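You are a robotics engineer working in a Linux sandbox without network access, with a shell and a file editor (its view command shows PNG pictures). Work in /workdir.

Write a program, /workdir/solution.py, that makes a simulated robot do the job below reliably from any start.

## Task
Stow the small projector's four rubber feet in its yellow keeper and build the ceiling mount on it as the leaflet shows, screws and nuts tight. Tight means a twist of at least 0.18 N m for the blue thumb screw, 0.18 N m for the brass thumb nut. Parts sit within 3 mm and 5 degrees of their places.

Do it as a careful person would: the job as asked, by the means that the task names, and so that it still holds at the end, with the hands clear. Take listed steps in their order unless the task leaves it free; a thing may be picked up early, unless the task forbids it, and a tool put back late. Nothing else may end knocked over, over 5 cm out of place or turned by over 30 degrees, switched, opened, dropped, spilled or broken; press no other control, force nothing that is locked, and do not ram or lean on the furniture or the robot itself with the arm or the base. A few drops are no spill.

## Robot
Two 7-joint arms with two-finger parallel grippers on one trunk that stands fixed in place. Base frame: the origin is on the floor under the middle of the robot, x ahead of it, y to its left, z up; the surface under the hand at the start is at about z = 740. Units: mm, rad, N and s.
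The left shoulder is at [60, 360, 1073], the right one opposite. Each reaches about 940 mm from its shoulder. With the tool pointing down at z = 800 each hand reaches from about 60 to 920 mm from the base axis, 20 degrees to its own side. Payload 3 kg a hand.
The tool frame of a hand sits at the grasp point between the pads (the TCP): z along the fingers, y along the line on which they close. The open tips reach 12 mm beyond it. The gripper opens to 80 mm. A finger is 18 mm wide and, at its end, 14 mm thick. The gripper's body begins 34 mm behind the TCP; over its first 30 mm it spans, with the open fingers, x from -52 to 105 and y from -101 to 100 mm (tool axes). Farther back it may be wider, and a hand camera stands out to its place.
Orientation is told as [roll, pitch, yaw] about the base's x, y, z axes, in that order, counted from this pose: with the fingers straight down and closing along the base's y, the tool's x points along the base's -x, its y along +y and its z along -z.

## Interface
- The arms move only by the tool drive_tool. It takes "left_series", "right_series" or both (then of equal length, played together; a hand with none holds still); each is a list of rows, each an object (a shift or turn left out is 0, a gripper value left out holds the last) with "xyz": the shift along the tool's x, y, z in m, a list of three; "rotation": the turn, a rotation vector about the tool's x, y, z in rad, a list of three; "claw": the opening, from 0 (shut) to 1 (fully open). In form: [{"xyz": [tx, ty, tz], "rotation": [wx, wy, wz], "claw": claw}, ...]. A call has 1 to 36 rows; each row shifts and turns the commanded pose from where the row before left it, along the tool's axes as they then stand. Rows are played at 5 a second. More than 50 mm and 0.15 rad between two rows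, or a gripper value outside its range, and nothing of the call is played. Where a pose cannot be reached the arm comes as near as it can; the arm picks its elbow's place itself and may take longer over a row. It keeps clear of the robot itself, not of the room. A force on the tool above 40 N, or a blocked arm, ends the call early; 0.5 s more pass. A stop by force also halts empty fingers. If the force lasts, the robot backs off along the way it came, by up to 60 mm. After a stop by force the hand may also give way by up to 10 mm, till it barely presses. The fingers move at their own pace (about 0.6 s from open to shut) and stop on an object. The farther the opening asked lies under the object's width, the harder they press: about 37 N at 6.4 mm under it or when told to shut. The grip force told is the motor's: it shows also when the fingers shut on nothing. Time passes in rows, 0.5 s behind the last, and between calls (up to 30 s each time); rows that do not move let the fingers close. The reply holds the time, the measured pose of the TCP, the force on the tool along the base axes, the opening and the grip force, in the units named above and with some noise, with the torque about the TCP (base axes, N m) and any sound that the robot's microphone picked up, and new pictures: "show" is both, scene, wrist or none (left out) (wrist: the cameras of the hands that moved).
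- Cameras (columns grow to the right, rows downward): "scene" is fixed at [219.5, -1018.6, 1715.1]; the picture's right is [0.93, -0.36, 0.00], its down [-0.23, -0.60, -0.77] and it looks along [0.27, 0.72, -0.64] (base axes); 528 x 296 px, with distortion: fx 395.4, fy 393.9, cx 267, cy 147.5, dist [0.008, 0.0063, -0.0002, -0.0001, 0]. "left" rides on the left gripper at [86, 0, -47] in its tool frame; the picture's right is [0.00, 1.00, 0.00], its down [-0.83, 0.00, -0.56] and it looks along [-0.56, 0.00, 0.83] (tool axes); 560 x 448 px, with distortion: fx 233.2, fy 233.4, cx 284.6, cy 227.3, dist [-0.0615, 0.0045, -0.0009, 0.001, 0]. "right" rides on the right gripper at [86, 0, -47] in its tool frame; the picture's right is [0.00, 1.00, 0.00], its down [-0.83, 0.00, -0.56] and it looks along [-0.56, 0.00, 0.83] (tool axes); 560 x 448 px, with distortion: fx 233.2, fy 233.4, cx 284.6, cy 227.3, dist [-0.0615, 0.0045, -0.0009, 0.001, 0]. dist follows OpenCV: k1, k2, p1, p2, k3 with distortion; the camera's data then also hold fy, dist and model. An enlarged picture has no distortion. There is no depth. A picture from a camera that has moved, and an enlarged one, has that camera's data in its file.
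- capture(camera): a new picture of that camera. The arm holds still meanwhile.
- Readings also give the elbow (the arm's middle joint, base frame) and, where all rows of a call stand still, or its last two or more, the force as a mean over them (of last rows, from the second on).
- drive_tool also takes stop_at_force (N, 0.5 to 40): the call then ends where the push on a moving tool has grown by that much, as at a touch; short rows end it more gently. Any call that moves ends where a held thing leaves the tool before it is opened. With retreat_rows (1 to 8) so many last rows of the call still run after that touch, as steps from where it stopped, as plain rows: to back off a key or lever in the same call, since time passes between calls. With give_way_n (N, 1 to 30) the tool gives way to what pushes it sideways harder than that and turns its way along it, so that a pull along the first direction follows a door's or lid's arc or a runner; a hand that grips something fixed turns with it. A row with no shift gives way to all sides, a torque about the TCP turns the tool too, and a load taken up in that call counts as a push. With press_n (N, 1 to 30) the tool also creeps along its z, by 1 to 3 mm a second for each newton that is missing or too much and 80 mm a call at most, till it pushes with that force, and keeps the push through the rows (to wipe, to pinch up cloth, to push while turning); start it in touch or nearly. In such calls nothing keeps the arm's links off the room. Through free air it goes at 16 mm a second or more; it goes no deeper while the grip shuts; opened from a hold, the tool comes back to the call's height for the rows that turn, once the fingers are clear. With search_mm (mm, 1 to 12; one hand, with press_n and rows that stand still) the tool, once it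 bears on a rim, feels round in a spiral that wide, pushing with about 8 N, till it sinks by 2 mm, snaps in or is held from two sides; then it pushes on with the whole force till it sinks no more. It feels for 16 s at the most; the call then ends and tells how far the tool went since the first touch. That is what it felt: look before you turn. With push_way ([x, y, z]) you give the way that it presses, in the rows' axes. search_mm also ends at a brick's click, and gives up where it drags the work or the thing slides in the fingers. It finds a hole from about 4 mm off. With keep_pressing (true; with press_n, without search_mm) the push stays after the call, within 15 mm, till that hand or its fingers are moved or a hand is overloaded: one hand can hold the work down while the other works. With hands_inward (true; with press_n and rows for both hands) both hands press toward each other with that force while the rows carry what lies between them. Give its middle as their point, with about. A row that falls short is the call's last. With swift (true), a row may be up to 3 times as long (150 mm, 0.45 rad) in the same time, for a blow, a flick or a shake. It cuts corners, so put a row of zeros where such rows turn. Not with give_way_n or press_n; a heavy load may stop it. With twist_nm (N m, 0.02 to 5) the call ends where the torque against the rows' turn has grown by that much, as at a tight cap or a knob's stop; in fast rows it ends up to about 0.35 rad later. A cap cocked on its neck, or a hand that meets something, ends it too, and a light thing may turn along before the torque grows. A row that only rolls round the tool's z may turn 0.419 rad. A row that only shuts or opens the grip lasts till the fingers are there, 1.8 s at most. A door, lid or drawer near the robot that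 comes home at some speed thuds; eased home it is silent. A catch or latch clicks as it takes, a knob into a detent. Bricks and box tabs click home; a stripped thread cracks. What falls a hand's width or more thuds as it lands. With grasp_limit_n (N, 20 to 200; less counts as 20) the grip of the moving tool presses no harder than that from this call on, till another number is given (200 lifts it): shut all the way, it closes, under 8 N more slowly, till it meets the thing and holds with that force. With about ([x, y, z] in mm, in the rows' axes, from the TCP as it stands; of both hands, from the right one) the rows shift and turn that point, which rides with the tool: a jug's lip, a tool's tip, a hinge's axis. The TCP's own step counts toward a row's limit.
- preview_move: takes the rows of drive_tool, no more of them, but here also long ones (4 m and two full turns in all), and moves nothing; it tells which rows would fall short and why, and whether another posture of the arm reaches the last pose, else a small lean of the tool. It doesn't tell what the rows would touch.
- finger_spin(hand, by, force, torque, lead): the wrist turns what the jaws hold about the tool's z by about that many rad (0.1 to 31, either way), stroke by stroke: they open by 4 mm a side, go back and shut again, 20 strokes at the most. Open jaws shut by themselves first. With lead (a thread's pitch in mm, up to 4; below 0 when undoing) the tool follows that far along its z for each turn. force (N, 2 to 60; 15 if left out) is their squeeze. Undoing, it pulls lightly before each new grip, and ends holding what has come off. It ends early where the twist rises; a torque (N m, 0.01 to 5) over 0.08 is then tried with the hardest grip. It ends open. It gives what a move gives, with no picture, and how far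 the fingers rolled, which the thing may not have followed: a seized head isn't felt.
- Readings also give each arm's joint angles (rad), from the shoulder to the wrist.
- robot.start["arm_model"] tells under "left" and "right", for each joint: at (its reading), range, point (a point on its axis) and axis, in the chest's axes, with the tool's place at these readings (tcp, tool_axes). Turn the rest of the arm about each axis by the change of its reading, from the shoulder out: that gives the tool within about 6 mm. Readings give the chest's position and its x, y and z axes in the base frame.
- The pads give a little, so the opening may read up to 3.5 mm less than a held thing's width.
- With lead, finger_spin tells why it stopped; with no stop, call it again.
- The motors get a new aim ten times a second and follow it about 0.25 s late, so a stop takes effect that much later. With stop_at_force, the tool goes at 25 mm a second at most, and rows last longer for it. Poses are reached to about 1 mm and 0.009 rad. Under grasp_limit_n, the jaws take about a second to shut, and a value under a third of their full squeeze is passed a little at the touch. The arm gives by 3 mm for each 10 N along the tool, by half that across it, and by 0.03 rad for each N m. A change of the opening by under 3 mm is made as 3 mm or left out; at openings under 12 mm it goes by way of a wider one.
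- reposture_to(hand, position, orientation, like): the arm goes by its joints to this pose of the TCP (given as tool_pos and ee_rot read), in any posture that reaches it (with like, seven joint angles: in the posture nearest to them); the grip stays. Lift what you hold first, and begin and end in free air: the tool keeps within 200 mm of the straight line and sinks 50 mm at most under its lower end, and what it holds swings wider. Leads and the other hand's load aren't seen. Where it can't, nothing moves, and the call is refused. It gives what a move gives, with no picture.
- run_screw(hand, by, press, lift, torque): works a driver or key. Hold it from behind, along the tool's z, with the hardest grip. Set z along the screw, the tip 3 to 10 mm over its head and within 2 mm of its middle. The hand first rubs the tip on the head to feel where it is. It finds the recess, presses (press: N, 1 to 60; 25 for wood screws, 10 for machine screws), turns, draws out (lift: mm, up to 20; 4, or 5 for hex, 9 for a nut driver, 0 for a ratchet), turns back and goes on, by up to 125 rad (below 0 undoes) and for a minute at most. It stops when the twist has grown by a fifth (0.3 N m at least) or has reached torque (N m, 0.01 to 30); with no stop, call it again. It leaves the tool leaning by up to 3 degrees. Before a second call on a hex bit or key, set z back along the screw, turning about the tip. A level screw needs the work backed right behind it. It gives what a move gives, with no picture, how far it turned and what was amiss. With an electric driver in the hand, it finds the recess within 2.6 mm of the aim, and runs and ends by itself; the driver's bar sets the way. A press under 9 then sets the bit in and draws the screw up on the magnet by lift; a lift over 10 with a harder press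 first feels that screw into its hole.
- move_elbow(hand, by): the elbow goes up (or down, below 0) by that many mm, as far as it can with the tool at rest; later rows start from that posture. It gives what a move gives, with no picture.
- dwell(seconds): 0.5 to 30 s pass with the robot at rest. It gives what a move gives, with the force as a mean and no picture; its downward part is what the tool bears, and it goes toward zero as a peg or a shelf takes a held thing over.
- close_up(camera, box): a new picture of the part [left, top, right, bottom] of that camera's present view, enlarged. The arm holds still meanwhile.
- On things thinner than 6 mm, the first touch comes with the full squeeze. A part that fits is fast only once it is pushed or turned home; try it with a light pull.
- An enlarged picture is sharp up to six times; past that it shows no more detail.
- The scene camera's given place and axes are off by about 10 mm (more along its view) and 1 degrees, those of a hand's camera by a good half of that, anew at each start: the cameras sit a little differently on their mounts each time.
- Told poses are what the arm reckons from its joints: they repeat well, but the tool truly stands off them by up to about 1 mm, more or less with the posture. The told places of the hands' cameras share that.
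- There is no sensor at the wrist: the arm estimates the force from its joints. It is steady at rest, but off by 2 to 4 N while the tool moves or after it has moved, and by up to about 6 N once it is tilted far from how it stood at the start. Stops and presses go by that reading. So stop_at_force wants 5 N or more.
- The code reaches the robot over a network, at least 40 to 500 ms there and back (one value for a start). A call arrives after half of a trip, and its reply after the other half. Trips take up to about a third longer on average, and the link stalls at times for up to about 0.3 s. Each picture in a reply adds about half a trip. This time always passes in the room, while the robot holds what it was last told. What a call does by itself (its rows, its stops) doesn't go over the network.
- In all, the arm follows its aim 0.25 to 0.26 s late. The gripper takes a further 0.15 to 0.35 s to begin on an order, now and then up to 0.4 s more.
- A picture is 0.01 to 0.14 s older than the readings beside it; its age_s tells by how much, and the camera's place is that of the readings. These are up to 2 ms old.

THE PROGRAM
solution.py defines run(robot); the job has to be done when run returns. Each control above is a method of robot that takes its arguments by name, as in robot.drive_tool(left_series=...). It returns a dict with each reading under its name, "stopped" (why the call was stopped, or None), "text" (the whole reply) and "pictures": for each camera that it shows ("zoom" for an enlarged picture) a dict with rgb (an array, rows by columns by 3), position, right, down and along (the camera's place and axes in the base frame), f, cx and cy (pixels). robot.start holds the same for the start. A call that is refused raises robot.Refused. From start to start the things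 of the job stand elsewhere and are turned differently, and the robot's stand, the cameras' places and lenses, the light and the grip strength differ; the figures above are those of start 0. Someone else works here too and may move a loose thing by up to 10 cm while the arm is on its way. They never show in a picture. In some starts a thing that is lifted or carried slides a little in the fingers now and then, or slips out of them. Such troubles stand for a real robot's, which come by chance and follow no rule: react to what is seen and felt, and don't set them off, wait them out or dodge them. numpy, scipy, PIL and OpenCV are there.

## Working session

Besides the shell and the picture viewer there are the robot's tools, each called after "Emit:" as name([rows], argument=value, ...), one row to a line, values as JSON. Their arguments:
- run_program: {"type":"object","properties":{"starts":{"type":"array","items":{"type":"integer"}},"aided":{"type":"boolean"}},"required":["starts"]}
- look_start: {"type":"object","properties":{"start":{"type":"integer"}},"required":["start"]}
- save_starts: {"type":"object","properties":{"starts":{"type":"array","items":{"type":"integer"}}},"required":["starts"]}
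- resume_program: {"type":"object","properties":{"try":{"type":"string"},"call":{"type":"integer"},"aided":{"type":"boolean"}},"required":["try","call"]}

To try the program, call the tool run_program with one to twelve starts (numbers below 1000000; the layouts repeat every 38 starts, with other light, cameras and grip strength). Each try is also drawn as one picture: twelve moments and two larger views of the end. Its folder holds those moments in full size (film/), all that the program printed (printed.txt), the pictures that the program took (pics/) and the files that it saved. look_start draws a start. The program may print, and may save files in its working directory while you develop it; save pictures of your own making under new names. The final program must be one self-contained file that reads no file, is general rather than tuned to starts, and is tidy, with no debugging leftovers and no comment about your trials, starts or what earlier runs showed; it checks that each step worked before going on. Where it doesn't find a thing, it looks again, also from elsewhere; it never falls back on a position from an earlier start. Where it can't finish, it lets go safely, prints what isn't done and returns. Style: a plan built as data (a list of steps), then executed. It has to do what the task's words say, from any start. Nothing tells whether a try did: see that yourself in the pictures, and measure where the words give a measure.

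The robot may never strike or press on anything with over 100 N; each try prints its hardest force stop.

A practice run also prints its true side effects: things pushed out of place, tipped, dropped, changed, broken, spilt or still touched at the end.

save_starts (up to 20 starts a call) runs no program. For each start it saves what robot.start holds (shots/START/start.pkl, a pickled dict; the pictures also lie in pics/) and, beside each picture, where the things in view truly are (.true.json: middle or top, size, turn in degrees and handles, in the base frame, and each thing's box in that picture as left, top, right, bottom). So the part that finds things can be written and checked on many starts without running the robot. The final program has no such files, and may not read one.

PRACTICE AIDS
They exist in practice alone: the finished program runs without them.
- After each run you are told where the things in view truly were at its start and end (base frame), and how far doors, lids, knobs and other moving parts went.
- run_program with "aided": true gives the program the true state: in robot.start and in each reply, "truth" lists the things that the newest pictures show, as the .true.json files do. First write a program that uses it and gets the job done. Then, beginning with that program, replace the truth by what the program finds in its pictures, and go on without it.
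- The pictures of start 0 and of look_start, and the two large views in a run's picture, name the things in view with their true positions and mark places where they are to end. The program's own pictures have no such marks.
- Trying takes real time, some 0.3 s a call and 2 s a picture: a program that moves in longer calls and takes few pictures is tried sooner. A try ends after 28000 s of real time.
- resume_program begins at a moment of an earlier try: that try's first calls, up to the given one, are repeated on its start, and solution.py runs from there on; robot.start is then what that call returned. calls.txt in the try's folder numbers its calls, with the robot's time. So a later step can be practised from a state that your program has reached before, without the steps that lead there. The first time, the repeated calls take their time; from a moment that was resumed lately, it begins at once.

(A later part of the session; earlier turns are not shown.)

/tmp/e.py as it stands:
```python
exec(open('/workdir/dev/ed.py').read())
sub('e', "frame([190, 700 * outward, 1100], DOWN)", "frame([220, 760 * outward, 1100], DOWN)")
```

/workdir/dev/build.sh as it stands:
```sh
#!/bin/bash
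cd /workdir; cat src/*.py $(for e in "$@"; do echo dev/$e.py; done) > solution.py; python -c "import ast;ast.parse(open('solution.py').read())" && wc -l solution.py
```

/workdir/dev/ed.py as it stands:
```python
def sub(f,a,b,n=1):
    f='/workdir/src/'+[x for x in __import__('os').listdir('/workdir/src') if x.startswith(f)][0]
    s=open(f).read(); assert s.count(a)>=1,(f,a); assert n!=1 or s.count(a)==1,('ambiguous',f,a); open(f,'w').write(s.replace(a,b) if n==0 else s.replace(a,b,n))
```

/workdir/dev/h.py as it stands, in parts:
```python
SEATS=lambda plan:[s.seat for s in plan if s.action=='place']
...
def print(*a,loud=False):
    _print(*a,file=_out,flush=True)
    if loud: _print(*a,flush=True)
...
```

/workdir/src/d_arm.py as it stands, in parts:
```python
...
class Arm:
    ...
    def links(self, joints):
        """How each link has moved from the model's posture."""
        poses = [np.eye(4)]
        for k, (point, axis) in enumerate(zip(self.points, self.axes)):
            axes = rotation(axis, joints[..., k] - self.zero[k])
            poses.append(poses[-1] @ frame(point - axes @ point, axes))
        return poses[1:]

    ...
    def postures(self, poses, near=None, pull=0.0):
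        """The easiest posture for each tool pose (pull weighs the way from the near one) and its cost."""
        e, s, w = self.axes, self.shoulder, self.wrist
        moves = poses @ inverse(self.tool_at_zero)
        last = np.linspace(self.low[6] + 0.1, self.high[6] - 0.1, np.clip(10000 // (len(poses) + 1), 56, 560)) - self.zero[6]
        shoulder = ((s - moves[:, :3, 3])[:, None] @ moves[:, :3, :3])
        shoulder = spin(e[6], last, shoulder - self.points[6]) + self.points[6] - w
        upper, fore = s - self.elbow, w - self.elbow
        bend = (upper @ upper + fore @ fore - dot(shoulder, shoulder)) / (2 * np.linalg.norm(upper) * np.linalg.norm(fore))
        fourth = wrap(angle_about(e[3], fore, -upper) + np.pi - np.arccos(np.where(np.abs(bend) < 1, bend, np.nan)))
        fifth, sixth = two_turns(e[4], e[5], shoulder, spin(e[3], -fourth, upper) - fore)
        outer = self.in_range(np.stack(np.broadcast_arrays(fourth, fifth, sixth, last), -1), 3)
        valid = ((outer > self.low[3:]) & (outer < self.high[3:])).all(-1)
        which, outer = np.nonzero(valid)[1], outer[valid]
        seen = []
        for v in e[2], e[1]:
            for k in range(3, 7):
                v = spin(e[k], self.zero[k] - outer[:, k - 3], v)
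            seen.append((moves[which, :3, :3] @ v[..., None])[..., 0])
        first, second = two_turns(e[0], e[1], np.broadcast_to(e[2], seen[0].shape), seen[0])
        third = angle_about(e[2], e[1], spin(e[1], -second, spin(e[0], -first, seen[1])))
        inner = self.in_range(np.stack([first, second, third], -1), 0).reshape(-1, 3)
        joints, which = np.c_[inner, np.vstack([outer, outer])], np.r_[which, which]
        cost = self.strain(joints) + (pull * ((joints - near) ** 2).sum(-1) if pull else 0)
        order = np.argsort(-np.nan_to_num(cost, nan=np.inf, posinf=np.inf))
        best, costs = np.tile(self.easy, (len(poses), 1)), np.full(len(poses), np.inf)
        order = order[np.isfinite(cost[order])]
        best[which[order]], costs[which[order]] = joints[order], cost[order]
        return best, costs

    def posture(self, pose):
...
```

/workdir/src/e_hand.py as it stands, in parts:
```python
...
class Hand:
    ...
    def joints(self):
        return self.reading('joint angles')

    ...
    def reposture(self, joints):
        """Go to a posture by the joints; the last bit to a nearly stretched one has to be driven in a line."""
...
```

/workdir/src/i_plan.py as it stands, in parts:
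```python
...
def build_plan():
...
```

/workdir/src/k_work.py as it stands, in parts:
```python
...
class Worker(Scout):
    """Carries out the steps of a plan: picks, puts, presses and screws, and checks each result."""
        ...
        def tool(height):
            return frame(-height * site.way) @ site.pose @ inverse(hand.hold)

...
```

Emit:
run_program(starts=[0,16])

```text
start 0: the program ran to its end; ended at 27 s after 17 calls; force stops 0; side effects: none; picture: runs/046_start0/film.png
truly, at the start (base frame, mm): small projector middle [672.0, 15.0, 787.0], turned -179.0 degrees; rubber foot middle [772.0, 78.0, 838.0], turned -179.0 degrees; rubber foot middle [773.0, -66.0, 838.0], turned -179.0 degrees; rubber foot middle [572.0, 75.0, 838.0], turned -179.0 degrees; rubber foot middle [573.0, -69.0, 838.0], turned -179.0 degrees; white spacer middle [596.0, -440.0, 749.0], turned -167.0 degrees; white spacer middle [614.0, -403.0, 749.0], turned -74.0 degrees; white spacer middle [580.0, -154.0, 749.0], turned 43.0 degrees; white spacer middle [472.0, 47.0, 749.0], turned 77.0 degrees; mount arm middle [633.0, 389.0, 752.0], turned 80.0 degrees; mount arm middle [621.0, 211.0, 758.0], turned -83.0 degrees; mount disc middle [770.0, -322.0, 764.0], turned 5.0 degrees; drop post middle [795.0, 316.0, 784.0], turned -68.0 degrees; red locking pin middle [551.0, -337.0, 764.0], turned -90.0 degrees; blue thumb screw middle [478.0, -122.0, 753.0], turned -24.0 degrees; blue thumb screw middle [457.0, -68.0, 753.0], turned 94.0 degrees
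truly, at the end (base frame, mm): small projector middle [672.0, 15.0, 787.0], turned -179.0 degrees; rubber foot middle [772.0, 78.0, 838.0], turned -179.0 degrees; rubber foot middle [773.0, -66.0, 838.0], turned -179.0 degrees; rubber foot middle [572.0, 75.0, 838.0], turned -179.0 degrees; rubber foot middle [573.0, -69.0, 838.0], turned -179.0 degrees; white spacer middle [596.0, -440.0, 749.0], turned -167.0 degrees; white spacer middle [614.0, -403.0, 749.0], turned -74.0 degrees; white spacer middle [580.0, -154.0, 749.0], turned 43.0 degrees; white spacer middle [472.0, 47.0, 749.0], turned 77.0 degrees; mount arm middle [633.0, 389.0, 752.0], turned 80.0 degrees; mount arm middle [621.0, 211.0, 758.0], turned -83.0 degrees; mount disc middle [770.0, -322.0, 764.0], turned 5.0 degrees; drop post middle [795.0, 316.0, 784.0], turned -68.0 degrees; red locking pin middle [551.0, -337.0, 764.0], turned -90.0 degrees; blue thumb screw middle [478.0, -122.0, 753.0], turned -24.0 degrees; blue thumb screw middle [457.0, -68.0, 753.0], turned 94.0 degrees
L ok [ 379.9  470.1 1099.4]
R ready ok [ 381.1 -469.4 1100.3]
 L across REFUSED
L ready ok [ 379.8  470.2 1099.4]
R ok [ 379.8 -470.  1100.1]
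 R across REFUSED
R ok [ 379.8 -469.9 1100. ]
L ok [ 379.8  470.1 1099.4]
R home ok [ 219.4 -759.7 1100.2]
 L across ok [ 519.4 -341.  1078.3]
L home ok [ 219.7  760.1 1100.1]
R ok [ 379.9 -469.3 1100.1]
 R across REFUSED
R ok [ 379.9 -469.7 1100.1]
R home ok [ 220.9 -759.8 1100.2]

start 16: the program ran to its end; ended at 25 s after 17 calls; force stops 0; side effects: none; picture: runs/046_start16/film.png
truly, at the start (base frame, mm): small projector middle [456.0, 114.0, 787.0], turned 178.0 degrees; rubber foot middle [558.0, 172.0, 838.0], turned 178.0 degrees; rubber foot middle [553.0, 28.0, 838.0], turned 178.0 degrees; rubber foot middle [358.0, 179.0, 838.0], turned 178.0 degrees; rubber foot middle [353.0, 35.0, 838.0], turned 178.0 degrees; white spacer middle [759.0, 153.0, 749.0], turned -144.0 degrees; white spacer middle [395.0, -42.0, 749.0], turned 107.0 degrees; white spacer middle [590.0, -113.0, 757.0], turned -10.0 degrees; white spacer middle [720.0, 165.0, 749.0], turned 80.0 degrees; mount arm middle [583.0, 508.0, 754.0], turned 62.0 degrees; mount arm middle [611.0, 374.0, 764.0], turned -89.0 degrees; mount disc middle [792.0, -226.0, 764.0], turned 178.0 degrees; drop post middle [827.0, 252.0, 775.0], turned 56.0 degrees; red locking pin middle [535.0, -187.0, 764.0], turned -84.0 degrees; blue thumb screw middle [575.0, -284.0, 753.0], turned -105.0 degrees; blue thumb screw middle [724.0, -98.0, 753.0], turned -25.0 degrees
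truly, at the end (base frame, mm): small projector middle [456.0, 114.0, 787.0], turned 178.0 degrees; rubber foot middle [558.0, 172.0, 838.0], turned 178.0 degrees; rubber foot middle [553.0, 28.0, 838.0], turned 178.0 degrees; rubber foot middle [358.0, 179.0, 838.0], turned 178.0 degrees; rubber foot middle [353.0, 35.0, 838.0], turned 178.0 degrees; white spacer middle [759.0, 153.0, 749.0], turned -144.0 degrees; white spacer middle [395.0, -42.0, 749.0], turned 107.0 degrees; white spacer middle [590.0, -113.0, 757.0], turned -10.0 degrees; white spacer middle [720.0, 165.0, 749.0], turned 80.0 degrees; mount arm middle [583.0, 508.0, 754.0], turned 62.0 degrees; mount arm middle [611.0, 374.0, 764.0], turned -89.0 degrees; mount disc middle [792.0, -226.0, 764.0], turned 178.0 degrees; drop post middle [827.0, 252.0, 775.0], turned 56.0 degrees; red locking pin middle [535.0, -187.0, 764.0], turned -84.0 degrees; blue thumb screw middle [575.0, -284.0, 753.0], turned -105.0 degrees; blue thumb screw middle [724.0, -98.0, 753.0], turned -25.0 degrees
L ok [ 380.   470.1 1099.9]
R ready ok [ 379.8 -470.1 1100.3]
 L across REFUSED
L ready ok [ 380.1  470.  1100.1]
R ok [ 379.6 -470.3 1100.2]
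 R across REFUSED
R ok [ 379.6 -470.3 1100.2]
L ok [ 380.1  470.  1100.2]
R home ok [ 221.  -759.6 1099.7]
 L across ok [ 521.5 -339.6 1079.5]
L home ok [ 220.5  760.2 1100.2]
R ok [ 381.1 -468.9 1100.3]
 R across REFUSED
R ok [ 380.5 -469.9 1099.9]
R home ok [ 219.2 -760.1 1099.9]
```

```bash
cd /workdir && cat > dev/x7.py <<'EOF'
def run(robot):
    plan=build_plan(); w=Worker(robot,SEATS(plan)); L,R=w.hands
    L.reposture(L.home)
    for q2,q3,q4 in((.3,-.5,1.5),(.6,-.8,1.2),(.6,0,1.2),(.9,-.3,.95),(.9,-.9,1.0),(1.2,-.3,.9)):
        R.reposture(R.ready); out=[]
        for q1 in np.arange(.9,2.3,.1):
            j=np.array([q1,q2,q3,q4,0,1.5,0]); T=R.arm.tool(j)
            e=(R.arm.links(j)[3]@np.r_[R.arm.elbow,1])[:3]
            if T[2,3]<880 or T[0,3]>650: continue
            try: R.reposture(j); ok='ok%.2f'%np.abs(R.joints-j).max()
            except Setback as x: ok='NO'
            out.append('%.1f:r%d,z%d:%s'%(q1,np.hypot(*e[:2]),e[2],ok))
            if ok=='NO': out.append(str(T[:3,3].round())); break
        print(q2,q3,q4,*out[-4:],loud=True)
EOF
bash dev/build.sh h x7
```

```text
2734 solution.py
```

Emit:
run_program(starts=[16])

```text
start 16: the program ran to its end; ended at 67 s after 43 calls; force stops 0; side effects: none; picture: runs/047_start16/film.png
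truly, at the start (base frame, mm): small projector middle [456.0, 114.0, 787.0], turned 178.0 degrees; rubber foot middle [558.0, 172.0, 838.0], turned 178.0 degrees; rubber foot middle [553.0, 28.0, 838.0], turned 178.0 degrees; rubber foot middle [358.0, 179.0, 838.0], turned 178.0 degrees; rubber foot middle [353.0, 35.0, 838.0], turned 178.0 degrees; white spacer middle [759.0, 153.0, 749.0], turned -144.0 degrees; white spacer middle [395.0, -42.0, 749.0], turned 107.0 degrees; white spacer middle [590.0, -113.0, 757.0], turned -10.0 degrees; white spacer middle [720.0, 165.0, 749.0], turned 80.0 degrees; mount arm middle [583.0, 508.0, 754.0], turned 62.0 degrees; mount arm middle [611.0, 374.0, 764.0], turned -89.0 degrees; mount disc middle [792.0, -226.0, 764.0], turned 178.0 degrees; drop post middle [827.0, 252.0, 775.0], turned 56.0 degrees; red locking pin middle [535.0, -187.0, 764.0], turned -84.0 degrees; blue thumb screw middle [575.0, -284.0, 753.0], turned -105.0 degrees; blue thumb screw middle [724.0, -98.0, 753.0], turned -25.0 degrees
truly, at the end (base frame, mm): small projector middle [456.0, 114.0, 787.0], turned 178.0 degrees; rubber foot middle [558.0, 172.0, 838.0], turned 178.0 degrees; rubber foot middle [553.0, 28.0, 838.0], turned 178.0 degrees; rubber foot middle [358.0, 179.0, 838.0], turned 178.0 degrees; rubber foot middle [353.0, 35.0, 838.0], turned 178.0 degrees; white spacer middle [759.0, 153.0, 749.0], turned -144.0 degrees; white spacer middle [395.0, -42.0, 749.0], turned 107.0 degrees; white spacer middle [590.0, -113.0, 757.0], turned -10.0 degrees; white spacer middle [720.0, 165.0, 749.0], turned 80.0 degrees; mount arm middle [583.0, 508.0, 754.0], turned 62.0 degrees; mount arm middle [611.0, 374.0, 764.0], turned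 -89.0 degrees; mount disc middle [792.0, -226.0, 764.0], turned 178.0 degrees; drop post middle [827.0, 252.0, 775.0], turned 56.0 degrees; red locking pin middle [535.0, -187.0, 764.0], turned -84.0 degrees; blue thumb screw middle [575.0, -284.0, 753.0], turned -105.0 degrees; blue thumb screw middle [724.0, -98.0, 753.0], turned -25.0 degrees
0.3 -0.5 1.5 1.6:r218,z1353:ok0.09 1.7:r208,z1353:ok0.01 1.8:r202,z1353:NO [ 203.  240. 1146.]
0.6 -0.8 1.2 1.7:r156,z1301:ok0.06 1.8:r142,z1301:ok0.06 1.9:r134,z1301:NO [ 275.  293. 1161.]
0.6 0 1.2 1.1:r221,z1287:ok0.03 1.2:r198,z1287:ok0.01 1.3:r175,z1287:NO [ 245.  308. 1062.]
0.9 -0.3 0.95 1.3:r181,z1207:ok0.01 1.4:r152,z1207:ok0.02 1.5:r124,z1207:NO [272. 346. 977.]
0.9 -0.9 1.0 1.6:r140,z1229:ok0.02 1.7:r115,z1229:ok0.02 1.8:r94,z1229:NO [ 349.  314. 1101.]
1.2 -0.3 0.9
```

```bash
cd /workdir && cat > /tmp/e.py <<'EOF'
exec(open('/workdir/dev/ed.py').read())
sub('d', """        best[which[order]], costs[which[order]] = joints[order], cost[order]
""", """        best[which[order]], costs[which[order]] = joints[order], cost[order]
        costs[np.linalg.norm(poses[:, :2, 3] - s[:2] * [1, -1], axis=1) < 320] = np.inf  # the other shoulder is in the way
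""")
EOF
python /tmp/e.py; bash dev/build.sh h
cp -r src bak/c13b
(timeout 560 python dev/sim.py $(seq 0 2 37) > /tmp/s1.txt 2>&1 &) ; timeout 560 python dev/sim.py $(seq 1 2 37) > /tmp/s2.txt 2>&1; sleep 10; cat /tmp/s1.txt /tmp/s2.txt | sort -n | cut -c1-230
```

```text
2721 solution.py
0 stretch 771  10s fo fo fo fo sp sp sp sp30/29 ar ar sc29/59 sc0/90 sc19/90 sc44/45 di nu nu>stop5/45 nu29/29 po pi30/29
1 stretch 702  13s fo fo fo fo sp sp sp30/29 sp>stop! sp ar ar sc29/59 sc14/75 sc6/90 sc>stop sc45/45 di30/29 nu nu43/45 po pi28/29
2 stretch 740  7s fo fo fo fo sp sp sp sp ar ar sc11/59 sc30/59 sc15/75 sc13/90 di nu nu19/29 po44/45 pi28/29
3 stretch 718  31s fo fo fo fo PULL(l 19mm 2deg) sp>stop sp>stop sc>stop!49/47 sp sp sp sp ar ar sc45/45 sc11/59 sc>stop sc45/45 sc>stop39/0 sc29/59 di nu nu po6/75 pi30/29
4 stretch 771  10s fo fo fo fo sp sp sp sp ar ar sc15/75 sc29/59 sc>stop sc45/45 sc>stop sc45/45 di39/40 nu nu po pi43/45
5 stretch 764  25s fo fo fo fo PULL(l 40mm 0deg) sc>stop! PULL(l 38mm 4deg) sc>stop!39/38 sp sp sp sp>stop44/45 sp ar ar sc14/75 sc29/59 sc30/59 sc16/75 di nu nu po pi44/45
6 stretch 722  19s fo fo fo fo PULL(r 20mm 0deg) sp>stop! PULL(r 20mm 0deg) sc>stop! sp sp sp sp ar ar sc29/59 sc30/59 sc0/90 sc45/45 di nu nu po30/29 pi44/45
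7 stretch 779  39s fo fo fo fo PULL(l 60mm 0deg) sp>stop!28/28 PULL(r 19mm 2deg) sp>stop! sp sp sp sp>stop!41/41 sp ar ar26/0 sc4/90 sc>stop sc45/45 sc>stop45/45 sc45/45 sc>stop!21/43 sc39/75 di nu nu po pi30/29
8 stretch 744  29s fo fo fo fo PULL(r 20mm 0deg) sp>stop! PULL(l 77mm 7deg) sc>stop sp sp sp sp ar ar sc15/75 sc30/59 sc14/75 sc20/75 di nu nu po pi28/29
9 stretch 784  8s fo fo fo fo sp sp sp sp ar ar sc44/45 sc22/90 sc18/75 sc32/29 di nu nu po30/29 pi28/29
10 stretch 667  9s fo fo fo fo sp sp sp sp ar ar sc45/45 sc45/45 sc22/45 sc>stop1/30 sc45/45 di nu nu po pi43/45
11 stretch 826  13s sc>stop PULL(l 60mm 0deg) fo fo fo fo sp sp sp sp ar ar sc45/45 sc45/45 sc2/90 sc>stop! sc45/45 di nu nu>stop nu45/45 po7/90 pi44/45
12 stretch 875  19s PULL(r 40mm 0deg) sp>stop nu>stop45/45 PULL(l 136mm 10deg) fo fo fo fo sp sp sp sp ar ar sc29/59 sc3/90 sc>stop45/45 sc29/59 sc>stop!18/27 sc45/45 di29/29 nu nu po>stop!39/40 po38/29 pi29/29
13 stretch 777  40s fo fo fo fo PULL(l 19mm 2deg) sp>stop!39/37 PULL(l 40mm 14deg) sc>stop! sp sp sp>stop29/59 sp sp>stop45/45 sp ar ar sc45/45 sc45/45 sc14/75 sc>stop sc45/45 di nu nu po30/29 pi29/29
14 stretch 788  14s PULL(r 16mm 4deg) fo fo fo fo PULL(l 40mm 0deg) sc>stop! sp sp sp sp30/29 ar ar sc16/75 sc0/90 sc14/75 sc>stop sc45/45 di nu nu po pi29/29
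15 stretch 746  21s fo fo fo fo sp>stop! PULL(l 40mm 0deg) sc>stop! sp sp sp sp ar ar sc45/45 sc29/59 sc1/90 sc>stop! sc45/45 di nu nu po>stop50/51 po48/19 pi44/45
16 stretch 595  12s fo fo fo fo sp sp30/29 sp sp ar ar sc14/75 sc30/59 sc30/59 sc>stop sc29/59 di nu nu po>stop!38/38 po49/29 pi44/45
17 stretch 731  32s fo fo fo fo PULL(r 20mm 0deg) PULL(l 20mm 0deg) sp>stop! PULL(l 17mm 12deg) sc>stop!15/31 sp sp sp sp ar ar sc45/45 sc1/90 sc31/59 sc44/45 di nu nu po pi44/45
18 stretch 806  9s PULL(l 40mm 0deg) fo fo fo fo sp sp sp sp ar ar sc16/75 sc31/59 sc12/90 sc>stop!28/15 sc45/45 di nu nu po pi28/29
19 stretch 730  48s fo fo fo fo PULL(l 28mm 17deg) sp>stop! nu>stop45/45 sp>stop44/45 PULL(r 22mm 18deg) sc>stop! sp sp sp sp ar ar sc14/75 sc45/45 sc30/59 sc>stop42/0 sc45/45 di nu nu po7/90 pi32/29
20 stretch 884  10s sp>stop PULL(r 87mm 16deg) sp>stop46/45 PULL(r 38mm 4deg) fo fo fo fo sp sp sp sp ar ar sc30/59 sc1/90 sc32/59 sc16/75 di nu nu27/29 po pi29/29
21 stretch 836  10s sc>stop29/29 PULL(l 69mm 13deg) fo fo fo fo sp sp sp sp31/29 ar ar sc45/45 sc30/59 sc29/59 sc30/59 di nu nu po pi29/29
22 stretch 723  13s fo fo fo fo PULL(l 19mm 2deg) ar>stop! sp sp sp sp ar ar sc30/59 sc30/59 sc5/90 sc>stop sc45/45 di nu nu po pi28/29
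23 stretch 620  8s fo fo fo fo sp sp sp sp ar ar sc29/59 sc14/75 sc5/90 sc>stop sc45/45 di nu nu po pi44/45
24 stretch 704  15s fo fo fo fo sp sp sp>stop!23/68 sp sp>stop! sp ar ar sc30/59 sc2/90 sc>stop sc45/45 sc>stop! sc45/45 di nu nu28/29 po pi45/45
25 stretch 760  26s fo fo fo fo PULL(r 40mm 0deg) sp>stop!27/27 PULL(l 20mm 0deg) sc>stop!25/3 sp sp sp sp ar ar sc29/59 sc30/59 sc29/59 sc>stop sc45/45 di nu nu po>stop!40/52 po38/29 pi45/45
26 stretch 794  34s PULL(r 40mm 0deg) fo fo fo fo sc>stop45/45 sp>stop44/45 PULL(l 100mm 0deg) sc>stop!40/36 sp sp sp sp30/29 ar ar sc45/45 sc2/90 sc0/90 sc>stop sc29/59 di nu nu po pi28/29
27 stretch 807  18s sp>stop45/45 PULL(l 40mm 0deg) fo fo fo fo PULL(l 20mm 0deg) po>stop30/29 sc>stop! sp sp sp sp>stop44/45 sp ar ar sc14/75 sc30/59 sc29/59 sc16/75 di nu nu po29/29 pi44/45
28 stretch 769  17s fo fo fo fo PULL(r 22mm 18deg) sc>stop!26/23 sp sp sp sp ar ar sc44/45 sc45/45 sc29/59 sc>stop sc45/45 di nu nu po30/29 pi30/29
29 stretch 697  10s fo fo fo fo sp sp sp sp>stop! sp ar ar sc15/75 sc16/75 sc30/59 sc17/75 di nu nu po pi29/29
30 stretch 702  15s fo fo fo fo PULL(l 20mm 0deg) sp>stop! sp sp sp sp ar ar sc29/59 sc30/59 sc3/90 sc29/59 di nu nu po pi28/29
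31 stretch 757  12s fo fo fo fo PULL(l 20mm 0deg) sc>stop sp sp sp sp ar ar sc30/59 sc45/45 sc1/90 sc>stop sc45/45 di29/29 nu nu po5/29 pi29/29
32 stretch 830 {'drop post': 1} 27s PULL(l 28mm 17deg) fo fo fo fo sp sp sp>stop45/45 sp nu>stop sp>stop!41/41 sp>stop45/45 sp ar ar sc45/45 sc44/45 sc45/45 sc>stop sc45/45 di nu nu FAIL place the drop post in the clevis: no drop 
33 stretch 718  24s fo fo fo fo PULL(l 33mm 7deg) sc>stop sc>stop30/0 sp sp sp sp ar ar sc26/45 sc14/75 sc45/45 sc45/45 di nu nu po>stop37/37 po7/90 pi44/45
34 stretch 848  10s PULL(l 116mm 9deg) fo fo fo fo sp sp sp sp>stop44/45 sp ar ar sc44/45 sc45/45 sc17/75 sc>stop45/45 sc45/45 di nu nu43/45 po30/29 pi30/29
35 stretch 755  16s fo fo fo fo PULL(l 58mm 5deg) sc>stop33/0 sp sp sp sp30/29 ar ar sc29/59 sc30/59 sc4/90 sc>stop sc29/59 di30/29 nu nu po30/29 pi29/29
36 stretch 722  23s fo fo fo fo PULL(r 16mm 4deg) sc>stop! PULL(l 38mm 4deg) sc>stop!37/29 sp sp sp sp ar ar sc30/59 sc14/75 sc7/90 sc14/75 di nu nu po pi28/29
37 stretch 757  20s fo fo fo fo po>stop!30/30 PULL(r 40mm 0deg) sc>stop! sp sp sp sp ar ar sc45/45 sc3/90 sc4/90 di>stop sc>stop!27/14 sc45/45 di nu nu44/45 po pi29/29
```

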